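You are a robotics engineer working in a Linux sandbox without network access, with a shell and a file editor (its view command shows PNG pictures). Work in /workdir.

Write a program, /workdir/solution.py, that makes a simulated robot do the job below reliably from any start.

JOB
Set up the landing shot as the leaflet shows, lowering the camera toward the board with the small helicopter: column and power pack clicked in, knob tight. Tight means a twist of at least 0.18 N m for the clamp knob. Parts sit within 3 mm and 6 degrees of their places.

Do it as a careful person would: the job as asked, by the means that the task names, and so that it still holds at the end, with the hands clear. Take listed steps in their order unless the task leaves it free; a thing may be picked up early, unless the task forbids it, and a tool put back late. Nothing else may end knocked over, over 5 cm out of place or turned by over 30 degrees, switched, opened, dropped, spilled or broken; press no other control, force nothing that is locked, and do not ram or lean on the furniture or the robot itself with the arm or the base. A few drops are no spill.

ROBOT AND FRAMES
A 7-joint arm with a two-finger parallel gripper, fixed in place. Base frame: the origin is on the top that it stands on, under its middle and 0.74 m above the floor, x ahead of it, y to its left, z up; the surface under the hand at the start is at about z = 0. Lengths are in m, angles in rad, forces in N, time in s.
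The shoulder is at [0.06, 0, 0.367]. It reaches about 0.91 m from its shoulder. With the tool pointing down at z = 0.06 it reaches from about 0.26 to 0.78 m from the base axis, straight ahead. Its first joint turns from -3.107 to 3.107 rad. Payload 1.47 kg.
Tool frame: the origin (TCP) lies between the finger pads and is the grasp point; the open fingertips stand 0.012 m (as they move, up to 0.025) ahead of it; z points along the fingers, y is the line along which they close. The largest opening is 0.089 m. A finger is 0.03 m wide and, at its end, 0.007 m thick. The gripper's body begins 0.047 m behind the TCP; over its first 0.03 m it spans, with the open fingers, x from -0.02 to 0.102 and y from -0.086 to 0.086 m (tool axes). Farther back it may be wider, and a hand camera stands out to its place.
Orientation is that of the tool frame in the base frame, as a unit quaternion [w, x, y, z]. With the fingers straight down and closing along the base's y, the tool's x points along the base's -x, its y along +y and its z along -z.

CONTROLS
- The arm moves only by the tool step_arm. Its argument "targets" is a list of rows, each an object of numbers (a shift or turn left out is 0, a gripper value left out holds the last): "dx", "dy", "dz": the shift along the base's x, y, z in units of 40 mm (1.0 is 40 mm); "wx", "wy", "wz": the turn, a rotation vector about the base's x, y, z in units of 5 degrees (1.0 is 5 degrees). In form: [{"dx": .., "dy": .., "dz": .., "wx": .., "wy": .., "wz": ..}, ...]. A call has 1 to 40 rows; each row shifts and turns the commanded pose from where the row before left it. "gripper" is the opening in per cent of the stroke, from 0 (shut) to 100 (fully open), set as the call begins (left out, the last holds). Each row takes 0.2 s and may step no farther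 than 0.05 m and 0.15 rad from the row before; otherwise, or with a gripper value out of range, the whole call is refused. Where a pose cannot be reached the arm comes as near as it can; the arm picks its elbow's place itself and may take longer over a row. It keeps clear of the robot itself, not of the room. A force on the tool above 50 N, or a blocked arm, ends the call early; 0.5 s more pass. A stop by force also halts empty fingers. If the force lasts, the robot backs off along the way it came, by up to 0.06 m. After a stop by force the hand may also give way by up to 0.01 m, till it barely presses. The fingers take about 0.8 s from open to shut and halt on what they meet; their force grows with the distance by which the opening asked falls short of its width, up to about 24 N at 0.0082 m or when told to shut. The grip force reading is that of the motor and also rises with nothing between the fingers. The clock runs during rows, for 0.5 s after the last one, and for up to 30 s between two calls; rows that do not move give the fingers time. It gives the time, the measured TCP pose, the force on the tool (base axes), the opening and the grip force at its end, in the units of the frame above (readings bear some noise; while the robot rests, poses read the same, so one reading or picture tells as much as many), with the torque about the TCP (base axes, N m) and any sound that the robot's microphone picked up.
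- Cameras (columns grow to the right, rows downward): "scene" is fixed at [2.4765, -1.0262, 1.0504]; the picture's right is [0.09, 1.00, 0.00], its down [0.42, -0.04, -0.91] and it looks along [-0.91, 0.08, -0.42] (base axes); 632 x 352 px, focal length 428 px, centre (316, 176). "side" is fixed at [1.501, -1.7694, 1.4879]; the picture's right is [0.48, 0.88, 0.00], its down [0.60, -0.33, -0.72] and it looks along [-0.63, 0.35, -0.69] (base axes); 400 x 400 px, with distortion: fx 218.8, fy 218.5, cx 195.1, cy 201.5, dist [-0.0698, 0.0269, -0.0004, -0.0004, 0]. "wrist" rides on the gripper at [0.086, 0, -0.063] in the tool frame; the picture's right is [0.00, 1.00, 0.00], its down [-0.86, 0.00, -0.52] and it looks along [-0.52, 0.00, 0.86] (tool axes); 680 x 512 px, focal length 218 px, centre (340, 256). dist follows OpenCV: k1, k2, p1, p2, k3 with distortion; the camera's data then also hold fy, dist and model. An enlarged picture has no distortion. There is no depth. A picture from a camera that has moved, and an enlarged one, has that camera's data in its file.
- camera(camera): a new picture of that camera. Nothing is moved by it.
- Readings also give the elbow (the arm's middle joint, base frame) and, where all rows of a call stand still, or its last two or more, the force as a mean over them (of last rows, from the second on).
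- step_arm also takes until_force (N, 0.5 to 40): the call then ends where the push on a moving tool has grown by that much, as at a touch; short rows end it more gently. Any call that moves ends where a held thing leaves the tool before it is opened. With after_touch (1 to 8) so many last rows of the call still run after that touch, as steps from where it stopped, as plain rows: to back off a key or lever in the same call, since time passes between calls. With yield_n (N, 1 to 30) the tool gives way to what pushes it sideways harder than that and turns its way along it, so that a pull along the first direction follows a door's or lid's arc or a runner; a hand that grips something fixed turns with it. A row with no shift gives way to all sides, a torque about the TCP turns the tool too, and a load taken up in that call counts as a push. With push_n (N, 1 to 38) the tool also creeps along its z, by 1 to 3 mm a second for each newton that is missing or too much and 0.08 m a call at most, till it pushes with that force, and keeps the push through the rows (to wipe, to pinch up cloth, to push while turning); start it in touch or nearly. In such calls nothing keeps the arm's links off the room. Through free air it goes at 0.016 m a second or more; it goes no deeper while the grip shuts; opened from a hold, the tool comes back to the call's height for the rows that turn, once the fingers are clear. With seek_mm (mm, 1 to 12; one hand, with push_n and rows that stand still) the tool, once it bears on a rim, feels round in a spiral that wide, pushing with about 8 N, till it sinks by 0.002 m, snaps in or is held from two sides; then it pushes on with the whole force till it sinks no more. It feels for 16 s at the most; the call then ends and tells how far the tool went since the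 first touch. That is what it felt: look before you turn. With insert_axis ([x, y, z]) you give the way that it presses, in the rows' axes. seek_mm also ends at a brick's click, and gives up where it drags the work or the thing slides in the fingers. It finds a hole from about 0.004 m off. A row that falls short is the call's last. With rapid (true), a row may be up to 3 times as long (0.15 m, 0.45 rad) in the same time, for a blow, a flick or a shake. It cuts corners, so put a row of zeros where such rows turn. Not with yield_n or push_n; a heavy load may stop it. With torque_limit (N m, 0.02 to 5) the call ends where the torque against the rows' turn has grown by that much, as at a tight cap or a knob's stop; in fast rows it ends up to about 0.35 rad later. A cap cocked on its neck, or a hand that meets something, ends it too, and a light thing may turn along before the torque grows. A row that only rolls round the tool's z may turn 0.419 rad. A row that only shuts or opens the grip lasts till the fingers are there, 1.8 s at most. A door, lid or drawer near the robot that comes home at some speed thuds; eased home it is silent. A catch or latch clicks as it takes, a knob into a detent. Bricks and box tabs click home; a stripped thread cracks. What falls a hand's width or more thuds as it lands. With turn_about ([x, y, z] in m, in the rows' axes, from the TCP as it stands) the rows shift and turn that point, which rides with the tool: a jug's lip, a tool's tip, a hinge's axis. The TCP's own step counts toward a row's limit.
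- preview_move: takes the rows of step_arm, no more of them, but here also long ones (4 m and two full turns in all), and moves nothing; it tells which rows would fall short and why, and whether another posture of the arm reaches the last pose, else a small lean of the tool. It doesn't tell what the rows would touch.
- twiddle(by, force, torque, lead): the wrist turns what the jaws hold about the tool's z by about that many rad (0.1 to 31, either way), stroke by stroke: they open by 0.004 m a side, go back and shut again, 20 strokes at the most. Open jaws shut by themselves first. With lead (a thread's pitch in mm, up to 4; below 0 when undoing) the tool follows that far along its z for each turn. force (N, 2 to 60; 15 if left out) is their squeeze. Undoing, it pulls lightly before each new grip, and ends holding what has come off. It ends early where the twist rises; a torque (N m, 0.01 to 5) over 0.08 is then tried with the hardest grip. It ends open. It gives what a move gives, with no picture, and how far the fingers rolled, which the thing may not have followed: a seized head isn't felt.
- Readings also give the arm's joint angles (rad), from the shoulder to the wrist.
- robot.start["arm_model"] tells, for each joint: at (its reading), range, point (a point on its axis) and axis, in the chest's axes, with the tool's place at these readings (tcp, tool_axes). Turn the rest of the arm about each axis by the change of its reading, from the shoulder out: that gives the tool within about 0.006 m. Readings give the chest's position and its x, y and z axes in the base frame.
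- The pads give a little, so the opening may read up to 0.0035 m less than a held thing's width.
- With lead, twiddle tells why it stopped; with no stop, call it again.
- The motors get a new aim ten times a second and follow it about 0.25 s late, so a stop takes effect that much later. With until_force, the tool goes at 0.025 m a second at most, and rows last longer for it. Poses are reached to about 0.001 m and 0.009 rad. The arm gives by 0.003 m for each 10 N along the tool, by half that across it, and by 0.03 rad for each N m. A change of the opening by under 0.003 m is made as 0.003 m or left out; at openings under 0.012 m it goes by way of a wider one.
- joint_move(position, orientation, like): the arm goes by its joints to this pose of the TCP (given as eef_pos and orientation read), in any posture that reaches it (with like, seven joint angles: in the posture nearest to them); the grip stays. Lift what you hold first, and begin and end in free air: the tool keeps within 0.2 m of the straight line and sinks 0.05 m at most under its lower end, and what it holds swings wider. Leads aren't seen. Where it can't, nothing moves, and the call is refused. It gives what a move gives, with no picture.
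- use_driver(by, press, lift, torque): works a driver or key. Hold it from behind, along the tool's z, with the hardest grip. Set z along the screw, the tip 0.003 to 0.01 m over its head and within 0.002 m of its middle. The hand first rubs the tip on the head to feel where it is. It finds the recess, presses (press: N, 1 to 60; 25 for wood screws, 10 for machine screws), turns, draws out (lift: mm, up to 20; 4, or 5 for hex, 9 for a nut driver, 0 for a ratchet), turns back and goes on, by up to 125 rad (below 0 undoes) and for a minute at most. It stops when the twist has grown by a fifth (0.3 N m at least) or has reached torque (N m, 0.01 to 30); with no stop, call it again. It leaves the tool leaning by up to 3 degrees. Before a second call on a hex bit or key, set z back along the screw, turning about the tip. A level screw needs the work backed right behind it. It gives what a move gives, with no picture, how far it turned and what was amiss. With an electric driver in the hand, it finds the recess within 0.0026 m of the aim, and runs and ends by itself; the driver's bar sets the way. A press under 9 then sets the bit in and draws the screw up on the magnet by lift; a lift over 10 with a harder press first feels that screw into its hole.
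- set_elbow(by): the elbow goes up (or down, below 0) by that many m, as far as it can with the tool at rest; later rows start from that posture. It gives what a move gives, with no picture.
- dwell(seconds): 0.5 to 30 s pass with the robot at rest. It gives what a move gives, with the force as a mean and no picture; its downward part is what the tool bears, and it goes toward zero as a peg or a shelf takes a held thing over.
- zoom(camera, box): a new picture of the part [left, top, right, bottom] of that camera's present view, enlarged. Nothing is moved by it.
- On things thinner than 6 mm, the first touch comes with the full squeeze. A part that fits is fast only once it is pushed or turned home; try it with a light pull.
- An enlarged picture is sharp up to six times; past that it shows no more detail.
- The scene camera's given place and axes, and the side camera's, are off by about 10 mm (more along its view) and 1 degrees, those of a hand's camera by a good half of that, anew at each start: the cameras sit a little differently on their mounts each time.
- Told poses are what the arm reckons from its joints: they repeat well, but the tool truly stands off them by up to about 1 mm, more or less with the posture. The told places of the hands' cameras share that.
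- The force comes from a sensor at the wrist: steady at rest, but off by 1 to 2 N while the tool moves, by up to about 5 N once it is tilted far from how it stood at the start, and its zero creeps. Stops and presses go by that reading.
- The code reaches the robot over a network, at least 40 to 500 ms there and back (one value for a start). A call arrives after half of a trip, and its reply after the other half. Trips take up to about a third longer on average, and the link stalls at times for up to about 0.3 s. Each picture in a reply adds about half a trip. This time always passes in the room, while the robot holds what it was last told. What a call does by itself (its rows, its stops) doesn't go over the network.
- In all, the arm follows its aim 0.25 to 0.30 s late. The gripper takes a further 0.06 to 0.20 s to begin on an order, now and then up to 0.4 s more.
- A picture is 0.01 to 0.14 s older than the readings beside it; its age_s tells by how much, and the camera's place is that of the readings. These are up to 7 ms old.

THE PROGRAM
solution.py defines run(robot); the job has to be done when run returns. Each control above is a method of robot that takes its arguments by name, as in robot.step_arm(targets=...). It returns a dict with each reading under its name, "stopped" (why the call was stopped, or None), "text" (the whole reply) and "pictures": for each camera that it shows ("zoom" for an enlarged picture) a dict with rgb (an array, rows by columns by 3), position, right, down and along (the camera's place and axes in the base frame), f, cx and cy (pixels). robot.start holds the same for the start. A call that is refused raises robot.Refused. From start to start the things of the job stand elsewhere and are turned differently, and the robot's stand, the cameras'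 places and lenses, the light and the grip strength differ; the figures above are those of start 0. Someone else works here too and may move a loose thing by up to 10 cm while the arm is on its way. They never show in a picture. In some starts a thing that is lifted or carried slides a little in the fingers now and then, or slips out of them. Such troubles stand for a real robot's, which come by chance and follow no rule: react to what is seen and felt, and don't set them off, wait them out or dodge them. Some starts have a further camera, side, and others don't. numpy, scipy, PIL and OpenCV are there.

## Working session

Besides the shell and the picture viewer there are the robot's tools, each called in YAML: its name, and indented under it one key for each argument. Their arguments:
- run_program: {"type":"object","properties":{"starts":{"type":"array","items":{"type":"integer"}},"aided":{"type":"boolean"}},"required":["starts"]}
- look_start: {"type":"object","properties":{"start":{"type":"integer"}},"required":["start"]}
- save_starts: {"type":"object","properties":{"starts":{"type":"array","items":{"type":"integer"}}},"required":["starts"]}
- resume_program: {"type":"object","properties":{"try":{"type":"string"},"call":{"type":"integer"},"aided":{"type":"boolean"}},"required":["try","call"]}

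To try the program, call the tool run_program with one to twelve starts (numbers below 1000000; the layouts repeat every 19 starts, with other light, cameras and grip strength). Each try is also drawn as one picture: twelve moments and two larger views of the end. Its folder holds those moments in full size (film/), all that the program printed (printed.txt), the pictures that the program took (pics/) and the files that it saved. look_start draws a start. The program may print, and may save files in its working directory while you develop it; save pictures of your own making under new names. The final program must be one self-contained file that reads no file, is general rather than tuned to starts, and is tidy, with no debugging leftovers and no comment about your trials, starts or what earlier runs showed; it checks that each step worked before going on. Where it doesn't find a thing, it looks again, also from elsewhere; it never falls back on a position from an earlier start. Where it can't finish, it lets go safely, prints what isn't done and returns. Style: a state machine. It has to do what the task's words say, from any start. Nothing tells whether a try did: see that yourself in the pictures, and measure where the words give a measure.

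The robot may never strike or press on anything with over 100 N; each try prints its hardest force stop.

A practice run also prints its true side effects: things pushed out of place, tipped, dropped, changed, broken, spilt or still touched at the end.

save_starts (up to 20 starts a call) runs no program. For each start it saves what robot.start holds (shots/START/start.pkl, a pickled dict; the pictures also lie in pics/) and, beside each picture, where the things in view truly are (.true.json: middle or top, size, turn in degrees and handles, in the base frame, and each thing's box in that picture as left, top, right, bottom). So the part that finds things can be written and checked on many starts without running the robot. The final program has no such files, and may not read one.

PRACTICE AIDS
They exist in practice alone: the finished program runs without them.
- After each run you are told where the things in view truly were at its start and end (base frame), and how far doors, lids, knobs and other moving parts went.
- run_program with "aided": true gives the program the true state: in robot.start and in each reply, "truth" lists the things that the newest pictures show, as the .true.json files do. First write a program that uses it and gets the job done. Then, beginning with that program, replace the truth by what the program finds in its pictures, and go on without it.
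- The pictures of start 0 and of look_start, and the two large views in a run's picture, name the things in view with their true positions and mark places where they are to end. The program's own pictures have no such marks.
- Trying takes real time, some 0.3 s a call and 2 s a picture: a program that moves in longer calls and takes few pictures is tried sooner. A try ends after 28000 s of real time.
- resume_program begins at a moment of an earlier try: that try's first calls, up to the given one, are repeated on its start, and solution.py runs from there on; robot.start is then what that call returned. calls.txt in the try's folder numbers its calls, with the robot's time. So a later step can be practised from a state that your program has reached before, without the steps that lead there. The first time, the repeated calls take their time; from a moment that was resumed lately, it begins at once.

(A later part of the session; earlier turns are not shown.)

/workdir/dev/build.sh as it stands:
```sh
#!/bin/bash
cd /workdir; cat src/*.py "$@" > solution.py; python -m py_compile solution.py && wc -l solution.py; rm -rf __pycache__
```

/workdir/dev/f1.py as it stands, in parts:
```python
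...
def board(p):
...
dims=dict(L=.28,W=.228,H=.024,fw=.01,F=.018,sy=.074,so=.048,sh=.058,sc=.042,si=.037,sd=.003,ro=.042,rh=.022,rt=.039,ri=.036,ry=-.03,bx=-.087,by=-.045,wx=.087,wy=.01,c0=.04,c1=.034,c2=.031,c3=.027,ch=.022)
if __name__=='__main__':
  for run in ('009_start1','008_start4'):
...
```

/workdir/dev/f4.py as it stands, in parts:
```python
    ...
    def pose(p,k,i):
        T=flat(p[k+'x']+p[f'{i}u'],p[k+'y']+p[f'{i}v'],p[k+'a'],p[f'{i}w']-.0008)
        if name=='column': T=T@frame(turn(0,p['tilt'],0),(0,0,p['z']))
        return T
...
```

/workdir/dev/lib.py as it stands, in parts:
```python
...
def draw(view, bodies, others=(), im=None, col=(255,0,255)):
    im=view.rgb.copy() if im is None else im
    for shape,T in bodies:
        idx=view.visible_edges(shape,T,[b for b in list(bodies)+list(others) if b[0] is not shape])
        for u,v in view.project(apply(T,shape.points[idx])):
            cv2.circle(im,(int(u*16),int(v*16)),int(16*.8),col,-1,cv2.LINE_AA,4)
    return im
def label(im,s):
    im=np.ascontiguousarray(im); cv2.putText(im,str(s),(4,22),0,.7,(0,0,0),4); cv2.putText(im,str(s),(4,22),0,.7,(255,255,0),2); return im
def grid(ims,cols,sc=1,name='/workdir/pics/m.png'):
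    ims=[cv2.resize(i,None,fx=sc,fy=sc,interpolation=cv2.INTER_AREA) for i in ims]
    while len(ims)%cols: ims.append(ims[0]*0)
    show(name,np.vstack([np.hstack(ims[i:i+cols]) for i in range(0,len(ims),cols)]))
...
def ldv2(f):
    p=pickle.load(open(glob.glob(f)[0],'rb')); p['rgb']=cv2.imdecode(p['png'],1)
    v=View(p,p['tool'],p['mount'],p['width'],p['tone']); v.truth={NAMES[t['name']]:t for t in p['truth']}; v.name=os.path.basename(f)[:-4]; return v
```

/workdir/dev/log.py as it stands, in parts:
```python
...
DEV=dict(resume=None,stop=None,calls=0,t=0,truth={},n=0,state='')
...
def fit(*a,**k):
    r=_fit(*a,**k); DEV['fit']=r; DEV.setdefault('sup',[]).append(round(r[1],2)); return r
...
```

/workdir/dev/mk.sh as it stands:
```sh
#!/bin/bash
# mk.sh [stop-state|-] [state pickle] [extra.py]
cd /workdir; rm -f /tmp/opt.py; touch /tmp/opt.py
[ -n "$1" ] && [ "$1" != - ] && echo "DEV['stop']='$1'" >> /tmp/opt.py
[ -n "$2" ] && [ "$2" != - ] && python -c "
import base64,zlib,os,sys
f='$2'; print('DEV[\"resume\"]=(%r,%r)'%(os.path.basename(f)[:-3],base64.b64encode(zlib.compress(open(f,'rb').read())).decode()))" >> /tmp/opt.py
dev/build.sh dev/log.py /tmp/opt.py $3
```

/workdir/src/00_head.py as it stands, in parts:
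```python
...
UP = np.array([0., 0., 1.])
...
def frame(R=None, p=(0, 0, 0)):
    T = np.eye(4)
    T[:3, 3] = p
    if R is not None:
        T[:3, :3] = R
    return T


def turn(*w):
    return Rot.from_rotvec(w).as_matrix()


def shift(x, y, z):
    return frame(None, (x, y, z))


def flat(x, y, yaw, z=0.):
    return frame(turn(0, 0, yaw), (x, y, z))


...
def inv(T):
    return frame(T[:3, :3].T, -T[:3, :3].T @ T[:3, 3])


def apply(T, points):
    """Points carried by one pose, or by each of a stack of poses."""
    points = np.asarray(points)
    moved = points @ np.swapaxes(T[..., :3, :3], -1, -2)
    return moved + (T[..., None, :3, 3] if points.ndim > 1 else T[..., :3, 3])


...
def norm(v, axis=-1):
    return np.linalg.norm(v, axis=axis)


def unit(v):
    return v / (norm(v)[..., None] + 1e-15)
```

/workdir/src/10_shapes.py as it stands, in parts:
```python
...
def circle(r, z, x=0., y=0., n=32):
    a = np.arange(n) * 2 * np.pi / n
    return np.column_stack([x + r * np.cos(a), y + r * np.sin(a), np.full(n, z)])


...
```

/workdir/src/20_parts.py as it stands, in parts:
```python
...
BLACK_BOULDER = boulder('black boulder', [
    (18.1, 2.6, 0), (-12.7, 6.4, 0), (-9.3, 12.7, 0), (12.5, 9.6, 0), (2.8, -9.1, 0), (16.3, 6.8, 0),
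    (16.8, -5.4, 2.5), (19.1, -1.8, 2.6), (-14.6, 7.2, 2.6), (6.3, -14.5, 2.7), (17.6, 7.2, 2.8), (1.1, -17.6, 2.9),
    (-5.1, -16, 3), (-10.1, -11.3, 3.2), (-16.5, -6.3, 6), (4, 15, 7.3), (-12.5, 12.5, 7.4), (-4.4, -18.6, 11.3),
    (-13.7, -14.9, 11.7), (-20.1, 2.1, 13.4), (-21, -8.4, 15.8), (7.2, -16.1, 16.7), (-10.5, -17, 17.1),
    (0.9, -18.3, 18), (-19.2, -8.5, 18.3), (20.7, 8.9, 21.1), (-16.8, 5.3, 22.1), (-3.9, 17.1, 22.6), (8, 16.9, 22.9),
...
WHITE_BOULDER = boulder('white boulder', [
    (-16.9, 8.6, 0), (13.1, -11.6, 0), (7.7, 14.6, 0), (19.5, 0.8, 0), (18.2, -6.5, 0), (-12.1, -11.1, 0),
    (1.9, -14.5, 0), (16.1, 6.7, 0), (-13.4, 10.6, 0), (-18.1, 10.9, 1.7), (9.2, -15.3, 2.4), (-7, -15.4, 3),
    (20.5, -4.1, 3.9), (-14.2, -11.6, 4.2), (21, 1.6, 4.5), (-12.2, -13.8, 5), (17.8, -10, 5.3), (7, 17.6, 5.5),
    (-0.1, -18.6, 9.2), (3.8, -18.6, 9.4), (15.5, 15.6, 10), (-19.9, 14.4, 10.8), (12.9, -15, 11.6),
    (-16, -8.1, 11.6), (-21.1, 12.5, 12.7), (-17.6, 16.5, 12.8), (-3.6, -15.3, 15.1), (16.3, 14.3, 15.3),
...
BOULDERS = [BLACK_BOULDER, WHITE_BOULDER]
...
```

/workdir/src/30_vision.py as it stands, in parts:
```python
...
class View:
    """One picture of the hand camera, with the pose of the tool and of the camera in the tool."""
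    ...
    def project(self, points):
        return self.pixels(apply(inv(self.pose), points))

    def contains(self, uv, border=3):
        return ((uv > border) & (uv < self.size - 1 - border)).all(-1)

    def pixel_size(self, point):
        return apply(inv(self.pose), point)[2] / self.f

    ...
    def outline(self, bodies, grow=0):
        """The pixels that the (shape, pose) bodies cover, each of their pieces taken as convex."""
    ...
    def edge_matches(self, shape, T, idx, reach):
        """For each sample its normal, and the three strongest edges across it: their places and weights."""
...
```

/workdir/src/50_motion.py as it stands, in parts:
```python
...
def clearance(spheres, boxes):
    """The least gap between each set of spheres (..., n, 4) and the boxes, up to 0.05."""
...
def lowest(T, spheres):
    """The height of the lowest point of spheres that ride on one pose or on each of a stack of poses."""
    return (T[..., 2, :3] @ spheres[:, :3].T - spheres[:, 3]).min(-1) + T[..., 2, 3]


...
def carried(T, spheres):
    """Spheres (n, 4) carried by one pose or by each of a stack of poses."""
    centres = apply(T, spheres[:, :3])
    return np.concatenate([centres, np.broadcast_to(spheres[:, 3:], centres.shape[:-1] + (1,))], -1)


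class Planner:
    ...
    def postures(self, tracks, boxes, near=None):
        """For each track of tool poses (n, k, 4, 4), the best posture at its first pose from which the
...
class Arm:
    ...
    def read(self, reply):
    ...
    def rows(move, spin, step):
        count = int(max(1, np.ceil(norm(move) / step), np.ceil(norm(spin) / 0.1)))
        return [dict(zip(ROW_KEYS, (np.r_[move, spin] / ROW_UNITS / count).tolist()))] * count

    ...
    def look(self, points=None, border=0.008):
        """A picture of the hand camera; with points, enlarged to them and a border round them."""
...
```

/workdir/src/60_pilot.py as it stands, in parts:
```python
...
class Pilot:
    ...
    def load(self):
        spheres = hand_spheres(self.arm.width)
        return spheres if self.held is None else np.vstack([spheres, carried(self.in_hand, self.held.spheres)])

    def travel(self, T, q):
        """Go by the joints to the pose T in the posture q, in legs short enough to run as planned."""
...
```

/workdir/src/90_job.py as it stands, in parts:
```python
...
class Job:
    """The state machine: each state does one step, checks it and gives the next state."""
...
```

```bash
cd /workdir && python - <<'E'
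exec(open('/workdir/dev/lib.py').read())
d='/workdir/runs/012_start9/'
ims=[]
for n,c,yaw,P in (('black',(0.59,0.28),-108,BLACK_BOULDER),('white',(0.47,0.399),-62,WHITE_BOULDER)):
    T=flat(*c,np.radians(yaw),-0.0003)
    for k in range(0,16):
        p=pickle.load(open(d+f'{n}_{k}.pkl','rb')); p['rgb']=cv2.imdecode(p['png'],1)
        v=View(p,p['tool'],p['mount'],p['width'])
        Tv,s=fit(P.shape,T,[v],np.array([.0005]*3+[1e-4]*3),0.0015,blur=.0003)
        im=(255*(v.rgb/255.)**.55).astype(np.uint8)
        im=draw(v,[(P.shape,Tv)],im=im,col=(255,0,0))
        uv=v.project(apply(Tv,P.shape.middle)).astype(int); h=int(0.027/v.pixel_size(T[:3,3]))
        crop=cv2.getRectSubPix(im,(2*h,2*h),tuple(map(float,uv)))
        ims.append(label(cv2.resize(crop,(340,340)),'%d %.2f'%(k,s)))
grid(ims[:16],4)
grid(ims[16:],4,name='/workdir/pics/m1.png')
E
```

```text
(no output)
```

View /workdir/pics/m.png

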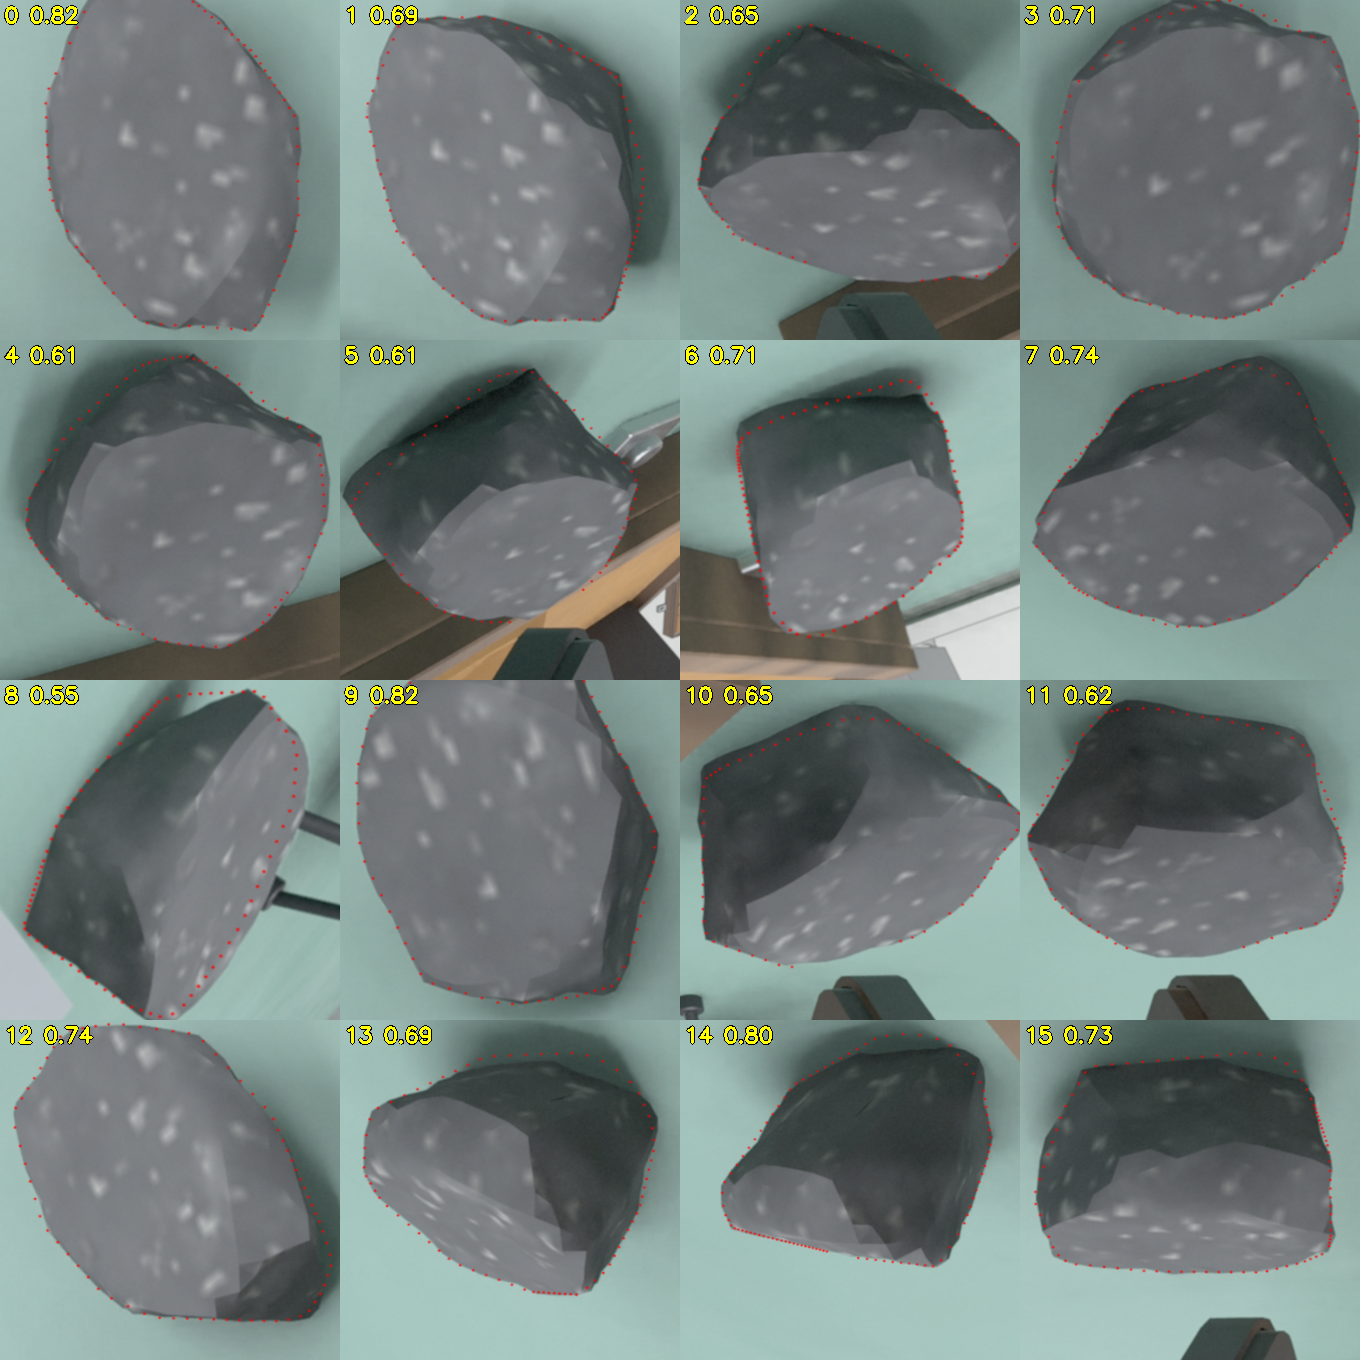

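```bash
cd /workdir && cat > dev/e4.py <<'E'
def face2(pilot,point,dist,slant,az):
    boxes=pilot.scene.boxes(); arm=pilot.arm
    d=-np.array([np.sin(slant)*np.cos(az),np.sin(slant)*np.sin(az),np.cos(slant)])
    poses=[]
    for dd in (dist,dist*1.3,dist*1.7):
      for pv in (-0.7,-0.3,0.05):
        for pu in (-0.4,0,0.4):
          a=arm.mount[:3,:3]@unit(np.array([pu,pv,1]))
          R0=Rot.align_vectors([d],[a])[0].as_matrix()
          for r in np.arange(12)*np.pi/6:
            R=turn(*(d*r))@R0
            poses.append(frame(R,point-d*dd-R@arm.mount[:3,3]))
    poses=np.array(poses); cost=np.repeat([0,.5,1.],len(poses)//3)
    free=(clearance(carried(poses,pilot.load()),boxes)>0.025)&(lowest(poses,pilot.load())>0.02)
    sight=point-d*np.linspace(0.045,dist,12)[:,None]
    if not free.any() or clearance(np.c_[sight,np.full(12,.012)],boxes[1:])<0: return False
    q,st=pilot.planner.postures(poses[free,None],boxes,arm.q)
    b=np.argmin(st+cost[free])
    if st[b]>2: return False
    try: pilot.travel(poses[free][b],q[b])
    except Trouble as e: print(e); return False
    return True
def choose(self):
    rnd=np.random.default_rng(int(1e4*abs(self.scene.board[0,3])))
    for p in BOULDERS:
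        T=self.scene.parts[p]; c=apply(T,p.shape.middle); DEV['state']='orbit_'+p.name[:5]
        a0=rnd.uniform(0,6)
        for k in range(30):
            az=a0+k*2*np.pi/30; sl=[0.35,1.0,0.7,1.3,0.85,1.15][k%6]+rnd.uniform(-.12,.12)
            if face2(self.pilot,c,0.14,sl,az) or face2(self.pilot,c,0.14,sl-.3,az): self.arm.look(c[None],0.034)
    raise Halt
Job.choose=choose
E
dev/mk.sh - - dev/e4.py; python - <<'E'
import pickle,numpy as np
L=pickle.load(open('/workdir/dev/layouts.pkl','rb'))
for s in range(19):
    P=L[s]['parts']
    out=[]
    for n in ('black boulder','white boulder'):
        if n in P:
            c=P[n][:3,3]; d=min(np.linalg.norm(c-T[:3,3]) for m,T in P.items() if m!=n); b=np.abs((np.linalg.inv(L[s]['board'])@np.r_[c,1])[:2])-[.14,.115]
            out.append((round(np.linalg.norm(c),2),round(d,2),round(b.max(),2)))
    print(s,[tuple(map(float,o)) for o in out])
E
```

```text
1942 solution.py
0 [(0.29, 0.1, 0.11), (0.19, 0.1, 0.19)]
1 [(0.69, 0.08, 0.08), (0.68, 0.17, 0.12)]
2 [(0.33, 0.09, 0.05), (0.2, 0.13, 0.15)]
3 [(0.27, 0.09, 0.02), (0.23, 0.09, 0.1)]
4 [(0.27, 0.08, 0.09), (0.2, 0.08, 0.16)]
5 [(0.33, 0.13, 0.13), (0.21, 0.13, 0.13)]
6 [(0.38, 0.09, 0.11), (0.17, 0.2, 0.16)]
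7 [(0.28, 0.2, 0.08), (0.27, 0.17, 0.23)]
8 [(0.31, 0.15, 0.11), (0.26, 0.15, 0.13)]
9 [(0.65, 0.11, 0.04), (0.62, 0.1, 0.13)]
10 [(0.31, 0.15, 0.15), (0.27, 0.21, 0.11)]
11 [(0.71, 0.07, 0.02), (0.79, 0.1, 0.1)]
12 [(0.66, 0.1, 0.1), (0.78, 0.13, 0.15)]
13 [(0.3, 0.09, 0.06), (0.25, 0.09, 0.16)]
14 [(0.3, 0.1, 0.09), (0.21, 0.1, 0.16)]
15 [(0.32, 0.14, 0.12), (0.28, 0.16, 0.18)]
16 [(0.67, 0.08, 0.07), (0.76, 0.17, 0.19)]
17 [(0.31, 0.15, 0.04), (0.2, 0.13, 0.16)]
18 [(0.28, 0.12, 0.09), (0.15, 0.12, 0.14)]
```

run_program:
  starts: [15,1]
  aided: true

```text
start 15: the program ran to its end; ended at 212 s after 185 calls; force stops 0; side effects: none; picture: runs/024_start15/film.png
truly, at the start (base frame, m): black boulder middle [0.315, 0.054, 0.015], turned 56.0 degrees; white boulder middle [0.106, 0.259, 0.015], turned 84.0 degrees; small helicopter middle [0.248, 0.178, 0.035], turned 132.0 degrees; camera bracket middle [0.742, 0.355, 0.009], turned 67.0 degrees; ring lamp middle [0.65, 0.074, 0.017], turned 88.0 degrees; descent camera middle [0.616, 0.191, 0.038], turned -113.0 degrees; column middle [0.231, 0.389, 0.015], turned -134.0 degrees; clamp knob middle [0.449, 0.135, 0.009], turned 109.0 degrees; power pack middle [0.778, 0.251, 0.01], turned -119.0 degrees
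truly, at the end (base frame, m): black boulder middle [0.315, 0.054, 0.015], turned 56.0 degrees; white boulder middle [0.106, 0.259, 0.015], turned 84.0 degrees; small helicopter middle [0.248, 0.178, 0.035], turned 132.0 degrees; camera bracket middle [0.742, 0.355, 0.009], turned 67.0 degrees; ring lamp middle [0.65, 0.074, 0.017], turned 88.0 degrees; descent camera middle [0.616, 0.191, 0.038], turned -113.0 degrees; column middle [0.231, 0.389, 0.015], turned -134.0 degrees; clamp knob middle [0.449, 0.135, 0.009], turned 109.0 degrees; power pack middle [0.778, 0.251, 0.01], turned -119.0 degrees; camera rig leaflet middle [0.407, 0.568, 0.133], turned 0.0 degrees
halted
end t 212.2 calls 185 cpu 27 troubles 0

start 1: the program ran to its end; ended at 204 s after 178 calls; force stops 0; side effects: none; picture: runs/024_start1/film.png
truly, at the start (base frame, m): black boulder middle [0.238, 0.651, 0.015], turned -82.0 degrees; white boulder middle [0.068, 0.678, 0.015], turned -50.0 degrees; small helicopter middle [0.314, 0.625, 0.035], turned 100.0 degrees; camera bracket middle [0.365, 0.145, 0.009], turned -6.0 degrees; ring lamp middle [0.271, 0.205, 0.017], turned -102.0 degrees; descent camera middle [0.089, 0.302, 0.038], turned -51.0 degrees; column middle [0.098, 0.536, 0.015], turned 54.0 degrees; power pack middle [0.477, 0.21, 0.01], turned -63.0 degrees; camera rig leaflet middle [0.542, 0.511, 0.133], turned -97.0 degrees
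truly, at the end (base frame, m): black boulder middle [0.238, 0.651, 0.015], turned -82.0 degrees; white boulder middle [0.068, 0.678, 0.015], turned -50.0 degrees; small helicopter middle [0.314, 0.625, 0.035], turned 100.0 degrees; descent camera middle [0.089, 0.302, 0.038], turned -51.0 degrees; column middle [0.098, 0.536, 0.015], turned 54.0 degrees
halted
end t 204.1 calls 178 cpu 26 troubles 0
```

```bash
cd /workdir && ls runs/024_start15 | grep -c orbit_b; ls runs/024_start15 | grep -c orbit_w;  ls runs/024_start1 | grep -c orbit_b; cat > dev/ba.py <<'E'
exec(open('/workdir/dev/lib.py').read())
import scipy.sparse as sp, scipy.sparse.linalg as spl
def star(v,power=.5):
    c=np.array([0,0,14.]); d=v-c; P=d/norm(d)[:,None]**power
    h=ConvexHull(P); F=h.simplices.copy()
    flip=(np.cross(P[F[:,1]]-P[F[:,0]],P[F[:,2]]-P[F[:,0]])*h.equations[:,:3]).sum(1)<0
    F[flip]=F[flip,::-1]; return F
class Mesh(Shape):
    def __init__(s,v,F,spacing=1.):
        s.v=v/1000; s.triangles=F; s.pieces=[slice(0,len(v))]
        N=unit(np.cross(v[F[:,1]]-v[F[:,0]],v[F[:,2]]-v[F[:,0]]))
        E=np.vstack([F[:,[0,1]],F[:,[1,2]],F[:,[2,0]]]); f=np.tile(np.arange(len(F)),3); E.sort(1)
        o=np.lexsort((E[:,1],E[:,0])); E,f=E[o][::2],f[o].reshape(-1,2); s.E=E
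        n=np.maximum(1,np.round(norm(v[E[:,0]]-v[E[:,1]])/spacing).astype(int)); k=np.repeat(np.arange(len(E)),n)
        s.t=(np.arange(len(k))-np.repeat(np.cumsum(n)-n,n)+.5)/n[k]; s.ab=E[k]
        a,b=s.v[s.ab[:,0]],s.v[s.ab[:,1]]; s.points=a+s.t[:,None]*(b-a); s.along=unit(b-a); s.n1,s.n2=N[f[k,0]],N[f[k,1]]
        s.sharp=np.zeros(len(k),bool); s.middle=(s.v.min(0)+s.v.max(0))/2; s.radius=norm(s.v-s.middle).max()
def outer(view,M,T):
    """samples on the outer outline only"""
    eye=unit(apply(inv(T),view.pose[:3,3])-M.points)
    idx=np.nonzero((((M.n1*eye).sum(1)>0)!=((M.n2*eye).sum(1)>0))&(np.abs((M.along*eye).sum(1))<.9))[0]
    uv=view.project(apply(T,M.v)); m=np.zeros(view.rgb.shape[:2],np.uint8)
    for tri in np.round(uv[M.triangles]*16).astype(np.int32): cv2.fillConvexPoly(m,tri,1,8,4)
    m=cv2.erode(m,np.ones((3,3),np.uint8)); p=view.project(apply(T,M.points[idx])); ok=view.contains(p)
    idx,p=idx[ok],np.round(p[ok]).astype(int)
    return idx[(m[p[:,1],p[:,0]]==0)&~view.handmask[p[:,1],p[:,0]]]
def load(n):
    P=dict(black=BLACK_BOULDER,white=WHITE_BOULDER)[n]; out=[]
    c,yaw={'black':((0.59,0.28),-108),'white':((0.47,0.399),-62)}[n]
    for f in sorted(glob.glob(f'/workdir/runs/012_start9/{n}_*.pkl')):
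        p=pickle.load(open(f,'rb')); p['rgb']=cv2.imdecode(p['png'],1); out.append((View(p,p['tool'],p['mount'],p['width']),flat(*c,np.radians(yaw)),0))
    for g,r in enumerate(('024_start15','024_start1')):
        for f in sorted(glob.glob(f'/workdir/runs/{r}/v*orbit_{n}.pkl')):
            v=ldv2(f); t=v.truth[P]; out.append((v,flat(*t['centre'][:2],np.radians(t['yaw'])),g+1))
    for v,_,_ in out: v.handmask=v.outline([v.hand],4); v.colours=None
    return out
def adjust(v,Ffun,data,X,G,stages,smooth,damp,radial=False):
    """v mm; X per-view shifts (m); G per-group (x,y,z,yaw)"""
    n=len(v); nv=len(data)
    for reach_mm,sig in stages:
        F=Ffun(v); M=Mesh(v,F); rows=[]; obs=[]
        for k,(view,T0,g) in enumerate(data):
            T=shift(*(X[k]+G[g,:3]))@T0@flat(0,0,G[g,3]); idx=outer(view,M,T)
            if len(idx)<10: continue
            px=view.pixel_size(T[:3,3])*1000
            normal,places,w=view.edge_matches(M,T,idx,max(4,int(reach_mm/px)))
            W=apply(T,M.points[idx]); uv=view.project(W); d=(places-(uv*normal).sum(1,keepdims=True))*px
            Jw=np.stack([((view.project(W+1e-5*a)-uv)*normal).sum(1)/1e-2*px for a in np.eye(3)],1)
            Jl=Jw@T[:3,:3]; jy=(Jl*np.cross(UP,M.points[idx]*1000)).sum(1)
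            m=len(idx); t=M.t[idx,None]
            cols=np.hstack([3*M.ab[idx,:1]+np.arange(3),3*M.ab[idx,1:]+np.arange(3),np.tile(3*n+3*k+np.arange(3),(m,1)),np.tile(3*n+3*nv+4*g+np.arange(4),(m,1))])
            vals=np.hstack([(1-t)*Jl,t*Jl,Jw,Jw,jy[:,None]])
            rows.append(sp.csr_matrix((vals.ravel(),(np.repeat(np.arange(m),13),cols.ravel())),shape=(m,3*n+3*nv+12))); obs.append((d,w))
        J=sp.vstack(rows).tocsr(); D=np.vstack([o[0] for o in obs]); Wt=np.vstack([o[1] for o in obs]); Wt=Wt/(1.02-Wt); Wt=np.sqrt(Wt); Wt=Wt/np.maximum(Wt.max(1,keepdims=True),1)
        A=sp.coo_matrix((np.ones(2*len(M.E)),(M.E.ravel(),M.E[:,::-1].ravel())),shape=(n,n)).tocsr(); L=sp.eye(n)-sp.diags(1/np.maximum(A.sum(1).A1,1))@A
        L3=sp.kron(L,sp.eye(3)); x0=np.r_[np.zeros(3*n),1000*X.ravel(),(G*[1000,1000,1000,1]).ravel()]
        pri=sp.diags(np.r_[np.full(3*n,damp),np.full(3*nv,1/.35**2),np.tile([1/.3**2,1/.3**2,1/.3**2,1/.005**2],3)])
        S=sp.block_diag([smooth*L3.T@L3,sp.csr_matrix((3*nv+12,)*2)])
        B=sp.eye(J.shape[1])
        if radial:
            r=unit(v-[0,0,14]); B=sp.block_diag([sp.csr_matrix((r.ravel(),(np.arange(3*n),np.repeat(np.arange(n),3)))),sp.eye(3*nv+12)]).tocsr()
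        x=np.zeros(J.shape[1]); vv=np.r_[v.ravel(),np.zeros(3*nv+12)]*radial
        for s in np.geomspace(max(reach_mm/2,sig),sig,4):
            d=D-(J@x)[:,None]; near=Wt**2*np.exp(-.5*(d/s)**2); w=near/(near.sum(1,keepdims=True)+.08)*Wt/.7**2
            H=J.T@sp.diags(w.sum(1))@J+pri+S; b=J.T@(w*D).sum(1)-pri@x0-S@vv
            x=B@spl.spsolve((B.T@H@B).tocsc(),B.T@b)
        v=v+x[:3*n].reshape(-1,3); v[:,2]=np.maximum(v[:,2],0); X=X+x[3*n:3*n+3*nv].reshape(-1,3)/1000; G=G+x[-12:].reshape(3,4)/[1000,1000,1000,1]
        best=np.take_along_axis(d,near.argmax(1)[:,None],1); print(reach_mm,len(d),'med',np.median(np.abs(best)).round(3),'in .3',(np.abs(best)<.3).mean().round(2),v.min(0).round(1),v.max(0).round(1),flush=True)
    return v,X,G
def sheet(v,F,data,X,G,ks,name='/workdir/pics/m.png'):
    M=Mesh(v,F); ims=[]
    for k in ks:
        view,T0,g=data[k]; T=shift(*(X[k]+G[g,:3]))@T0@flat(0,0,G[g,3])
        im=(255*(view.rgb/255.)**.55).astype(np.uint8)
        for u,w in view.project(apply(T,M.points[outer(view,M,T)])): cv2.circle(im,(int(u*16),int(w*16)),14,(255,0,0),-1,cv2.LINE_AA,4)
        uv=view.project(apply(T,M.middle)); h=int(0.027/view.pixel_size(T[:3,3]))
        ims.append(label(cv2.resize(cv2.getRectSubPix(im,(2*h,2*h),tuple(map(float,uv))),(340,340),interpolation=cv2.INTER_AREA),k))
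    grid(ims,5,name=name)
if __name__=='__main__':
  for n,P in (('black',BLACK_BOULDER),('white',WHITE_BOULDER)):
    data=load(n); print(n,len(data))
    k=np.arange(700)+.5; z=1-2*k/700; D=np.c_[np.sqrt(1-z*z)*np.cos(2.399963*k),np.sqrt(1-z*z)*np.sin(2.399963*k),z]
    eq=ConvexHull(1000*P.shape.v-[0,0,14]).equations; r=(-eq[:,3]/np.maximum(D@eq[:,:3].T,1e-9)).min(1)
    v=D*r[:,None]+[0,0,14]; F=star(D+[0,0,14],1)
    X=np.zeros((len(data),3)); G=np.zeros((3,4))
    v,X,G=adjust(v,lambda v:F,data,X,G,[(3,.8)]*3+[(2.5,.5)]*4+[(2,.35)]*4+[(1.2,.25)]*4,2.5,1.,True)
    print(G*[1000,1000,1000,57.3],1000*X.std(0))
    pickle.dump((v,F,X,G),open(f'/workdir/dev/dense_{n}.pkl','wb'))
    sheet(v,F,data,X,G,np.linspace(0,len(data)-1,20).astype(int),'/workdir/pics/m.png' if n=='black' else '/workdir/pics/m1.png')
E
time python dev/ba.py
```

```text
30
26
25
black 71
3 11274 med 0.163 in .3 0.74 [-20.9 -18.7   0. ] [21.1 17.5 31.1]
3 11734 med 0.127 in .3 0.83 [-20.9 -18.7   0. ] [21.1 17.6 30.9]
3 11814 med 0.116 in .3 0.87 [-20.9 -18.7   0. ] [21.1 17.6 30.8]
2.5 11750 med 0.102 in .3 0.92 [-20.9 -18.7   0. ] [21.1 17.6 30.8]
2.5 11825 med 0.1 in .3 0.92 [-20.9 -18.7   0. ] [21.1 17.6 30.7]
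2.5 11733 med 0.098 in .3 0.92 [-20.8 -18.7   0. ] [21.1 17.6 30.7]
2.5 11697 med 0.097 in .3 0.92 [-20.8 -18.6   0. ] [21.1 17.6 30.6]
2 11735 med 0.093 in .3 0.94 [-20.8 -18.6   0. ] [21.1 17.6 30.6]
2 11763 med 0.092 in .3 0.94 [-20.8 -18.6   0. ] [21.1 17.6 30.6]
2 11773 med 0.091 in .3 0.94 [-20.8 -18.6   0. ] [21.1 17.6 30.5]
2 11770 med 0.09 in .3 0.94 [-20.8 -18.6   0. ] [21.  17.6 30.5]
1.2 11750 med 0.088 in .3 0.95 [-20.8 -18.6   0. ] [21.  17.6 30.5]
1.2 11785 med 0.086 in .3 0.95 [-20.8 -18.6   0. ] [21.  17.6 30.5]
1.2 11718 med 0.086 in .3 0.95 [-20.8 -18.6   0. ] [21.  17.6 30.5]
1.2 11765 med 0.085 in .3 0.96 [-20.8 -18.6   0. ] [21.  17.6 30.5]
[[ 0.0246  0.1298 -0.0422 -0.0942]
 [ 0.084   0.0472 -0.11   -0.028 ]
 [-0.2811  0.0894  0.2997 -0.0635]] [0.2961 0.3087 0.3638]
white 73
3 11349 med 0.167 in .3 0.73 [-20.8 -18.7   0. ] [21.  17.5 30.7]
3 12196 med 0.146 in .3 0.77 [-20.7 -18.8   0. ] [21.  17.5 30.9]
3 11970 med 0.138 in .3 0.79 [-20.7 -18.8   0. ] [21.  17.5 30.8]
2.5 12077 med 0.124 in .3 0.84 [-20.7 -18.8   0. ] [21.1 17.5 30.7]
2.5 11929 med 0.122 in .3 0.84 [-20.7 -18.8   0. ] [21.1 17.5 30.7]
2.5 11963 med 0.122 in .3 0.84 [-20.7 -18.8   0. ] [21.1 17.5 30.7]
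2.5 11966 med 0.123 in .3 0.84 [-20.6 -18.9   0. ] [21.2 17.5 30.8]
2 11927 med 0.116 in .3 0.88 [-20.6 -18.9   0. ] [21.2 17.5 30.8]
2 12023 med 0.113 in .3 0.88 [-20.6 -18.9   0. ] [21.2 17.4 30.8]
2 12082 med 0.114 in .3 0.88 [-20.6 -18.9   0. ] [21.3 17.5 30.8]
2 11973 med 0.114 in .3 0.88 [-20.5 -18.9   0. ] [21.3 17.4 30.8]
1.2 12035 med 0.107 in .3 0.91 [-20.5 -18.9   0. ] [21.3 17.4 30.8]
1.2 11923 med 0.106 in .3 0.91 [-20.5 -18.9   0. ] [21.3 17.4 30.8]
1.2 12030 med 0.106 in .3 0.91 [-20.5 -18.9   0. ] [21.4 17.4 30.8]
1.2 11945 med 0.107 in .3 0.91 [-20.5 -18.9   0. ] [21.4 17.4 30.8]
[[-0.0689  0.4264 -0.2526 -0.188 ]
 [ 0.3576  0.2585 -0.5109  0.3156]
 [-0.4809  0.2418  0.0408  0.4228]] [0.276  0.2679 0.2186]
real	0m23.132s
user	0m22.021s
sys	0m1.132s
```

View /workdir/pics/m.png

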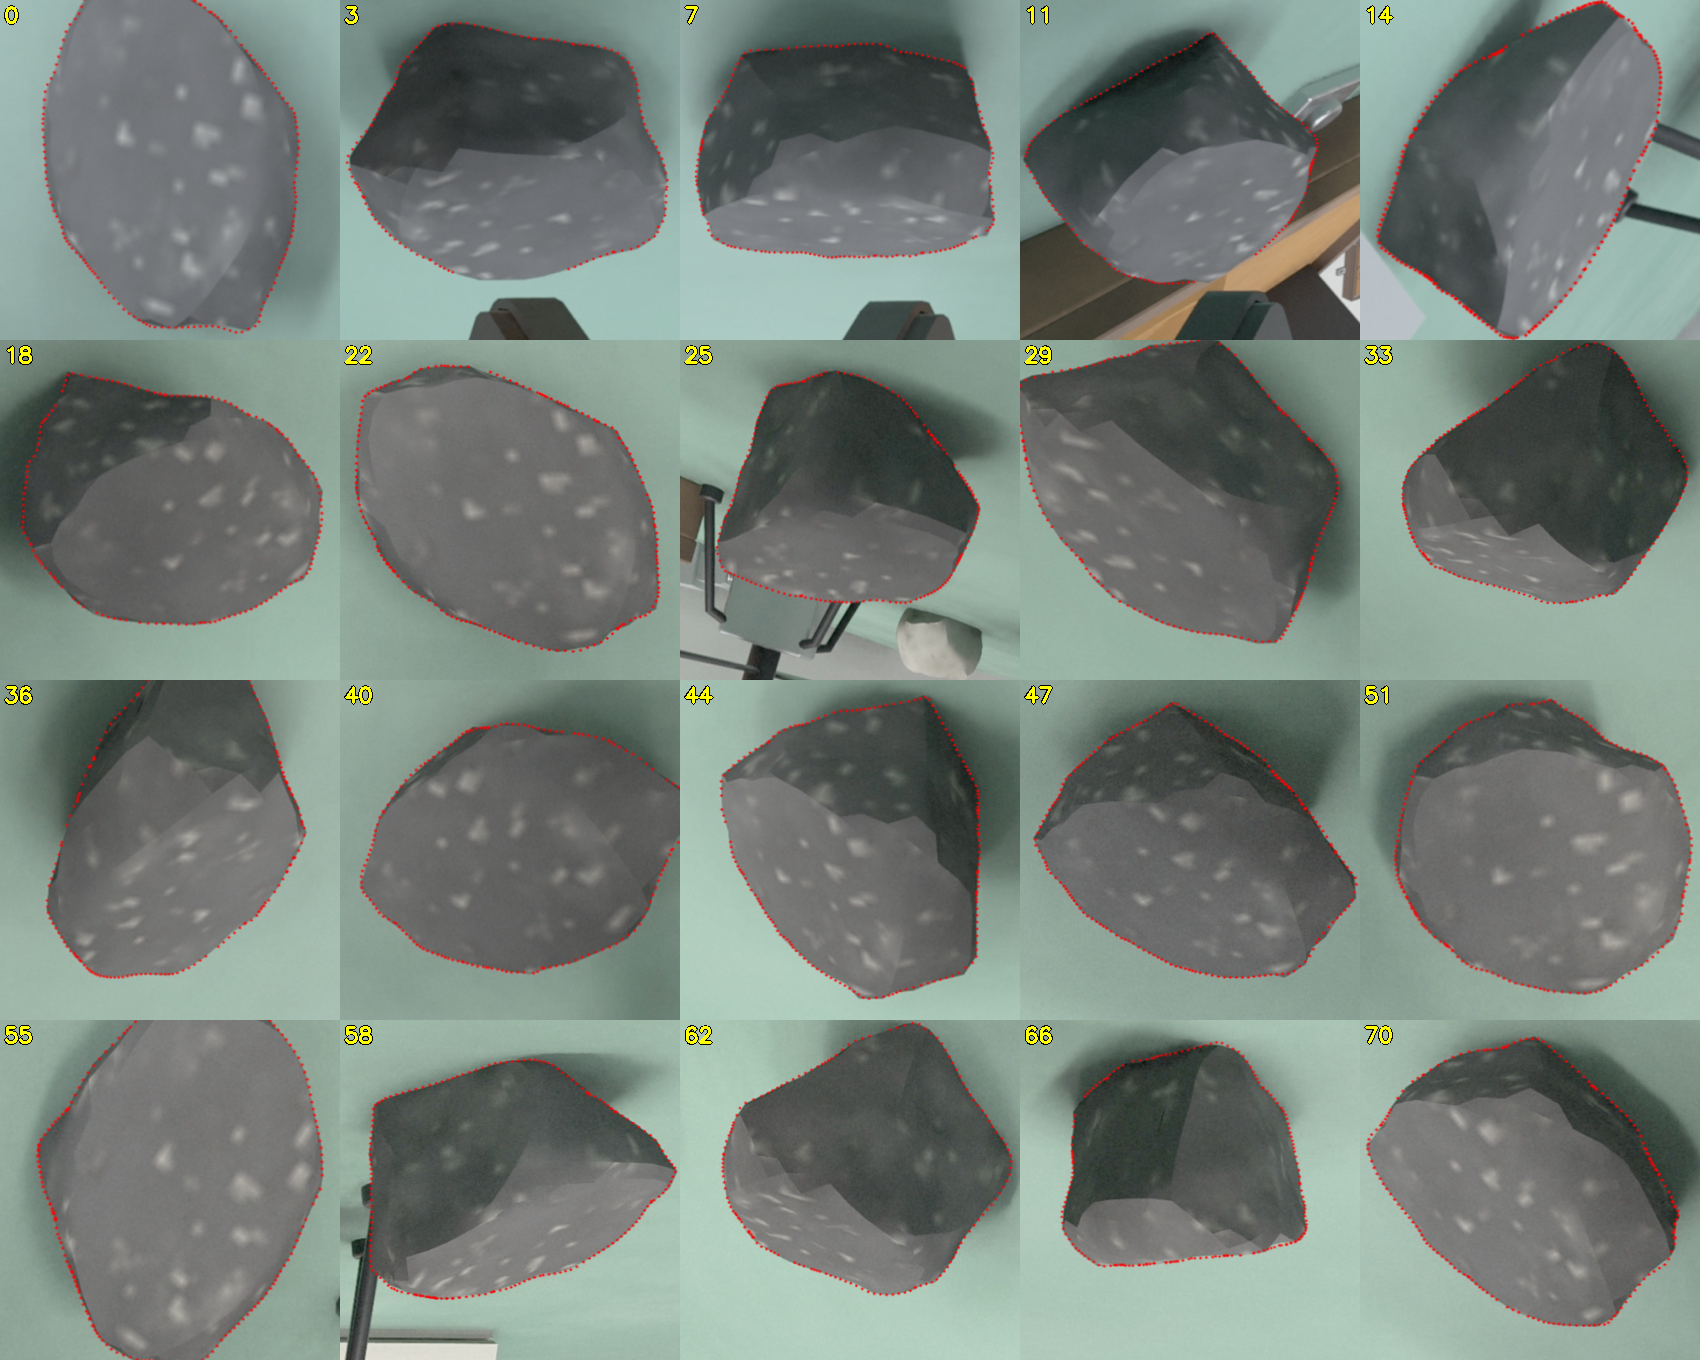

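View /workdir/pics/m1.png

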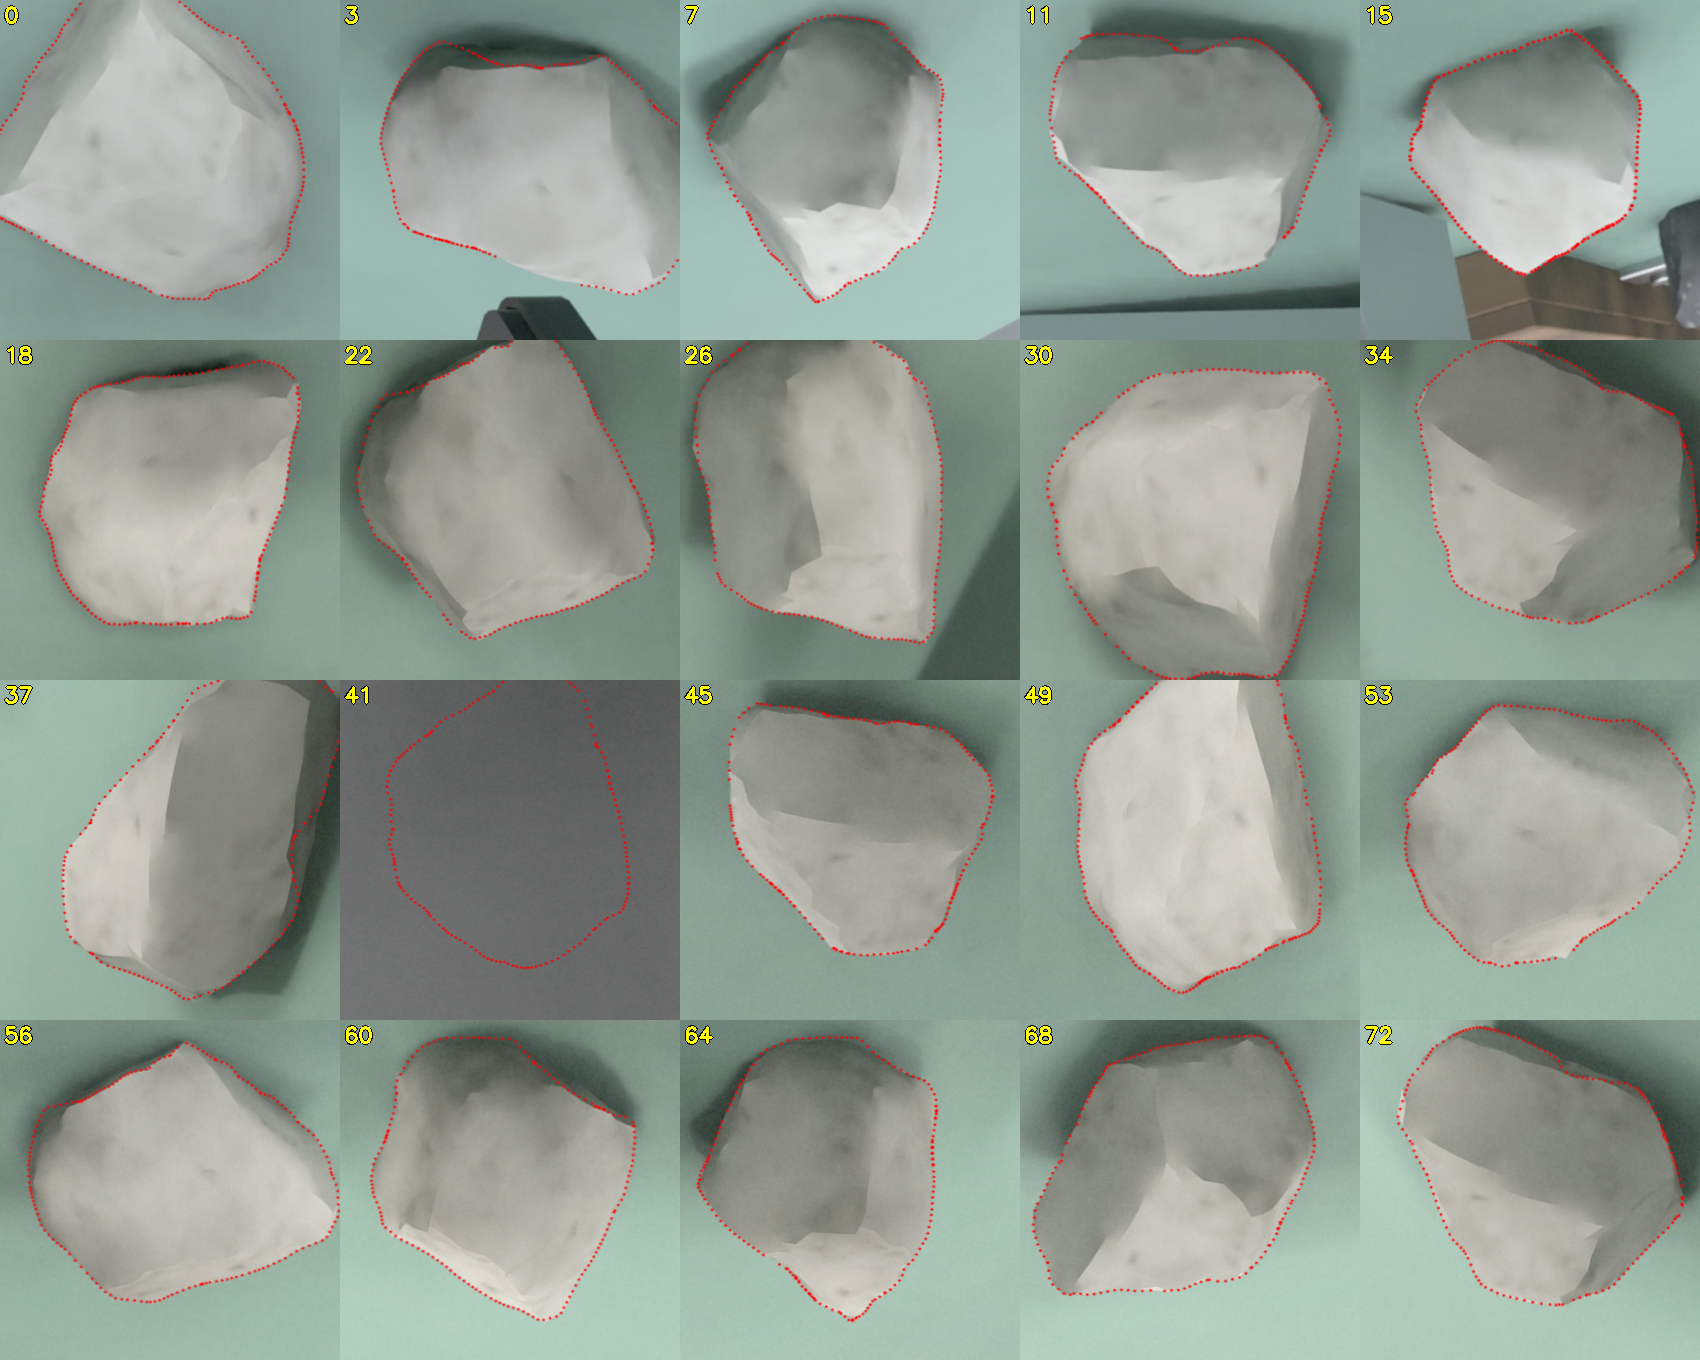

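```bash
cd /workdir && cat > dev/ba2.py <<'E'
__name__='x'
exec(open('/workdir/dev/ba.py').read())
C=np.array([0,0,14.]); POW=float(sys.argv[2]); N=int(sys.argv[1])
def raderr(V,P):
    F=star(V,POW); A=np.linalg.inv((V[F]-C).transpose(0,2,1)); b=np.einsum('fij,pj->pfi',A,P-C); k=b.min(2).argmax(1); bb=b[np.arange(len(P)),k]
    Nn=unit(np.cross(V[F[:,1]]-V[F[:,0]],V[F[:,2]]-V[F[:,0]]))[k]
    return ((P-V[F[k,0]])*Nn).sum(1),F[k],bb/bb.sum(1,keepdims=True),Nn
res={}
for n in ('black','white'):
    data=load(n); v,F,X,G=pickle.load(open(f'/workdir/dev/dense_{n}.pkl','rb'))
    eq=ConvexHull(v).equations; depth=-(v@eq[:,:3].T+eq[:,3]).max(1); w=1/(1+(depth/.7)**2)*np.where(v[:,2]<.3,.5,1)
    # fill deep dents
    v=v+unit(v-C)*np.maximum(0,depth-1.3)[:,None]
    V=v[np.unique([np.argmax(v@d) for d in np.r_[np.eye(3),-np.eye(3),np.array(list(itertools.product((-1,1),repeat=3)))]])]
    while len(V)<N:
        e=raderr(V,v)[0]; V=np.vstack([V,v[np.argmax(np.abs(e)*np.sqrt(w))]])
        if len(V)%4==0 or len(V)==N:
          for it in range(3):
            e,f,b,Nn=raderr(V,v); J=np.zeros((len(v),len(V),3))
            for j in range(3): J[np.arange(len(v)),f[:,j]]+=b[:,j,None]*Nn
            J=J.reshape(len(v),-1); V=V+np.linalg.solve(J.T@(J*w[:,None])+.1*np.eye(J.shape[1]),J.T@(w*e)).reshape(-1,3); V[:,2]=np.maximum(V[:,2],0)
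    e=raderr(V,v)[0]; print(n,'rms',np.sqrt((w*e**2).sum()/w.sum()).round(2),np.abs(e*w).max().round(2))
    V,X,G=adjust(V,lambda v:star(v,POW),data,X,G,[(1.2,.35)]*6,0,25.)
    V[:,2]=np.where(V[:,2]<.35,0,V[:,2]); V=V.round(1); print(len(np.unique(star(V,POW))))
    res[n]=V
    sheet(V,star(V,POW),data,X,G,np.linspace(1,len(data)-2,10).astype(int),f'/tmp/{n}.png')
pickle.dump(res,open('/workdir/dev/boulders1.pkl','wb'))
cv2.imwrite('/workdir/pics/m.png',np.vstack([cv2.imread(f'/tmp/{n}.png') for n in res]))
E
python dev/ba2.py 48 0.5 | grep -v "^1.2" ; python dev/ba2.py 64 0.3 |awk 'NR%8==1||NR%8==7||NR%8==0'; python dev/ba2.py 64 0.5 |awk 'NR%8==1||NR%8==7||NR%8==0'
```

```text
black rms 0.34 2.22
16
white rms 0.29 0.91
22
black rms 0.34 2.31
1.2 10163 med 0.2 in .3 0.67 [-25.3 -19.3   0. ] [20.6 18.2 30.7]
16
white rms 0.29 0.98
1.2 10590 med 0.221 in .3 0.65 [-21.1 -19.6   0.3] [21.6 17.6 30.7]
18
black rms 0.34 2.22
1.2 10231 med 0.202 in .3 0.67 [-25.2 -19.3   0. ] [20.5 18.2 30.8]
16
white rms 0.29 0.91
1.2 10721 med 0.22 in .3 0.64 [-21.5 -19.7   0.2] [21.5 17.4 30.8]
19
```

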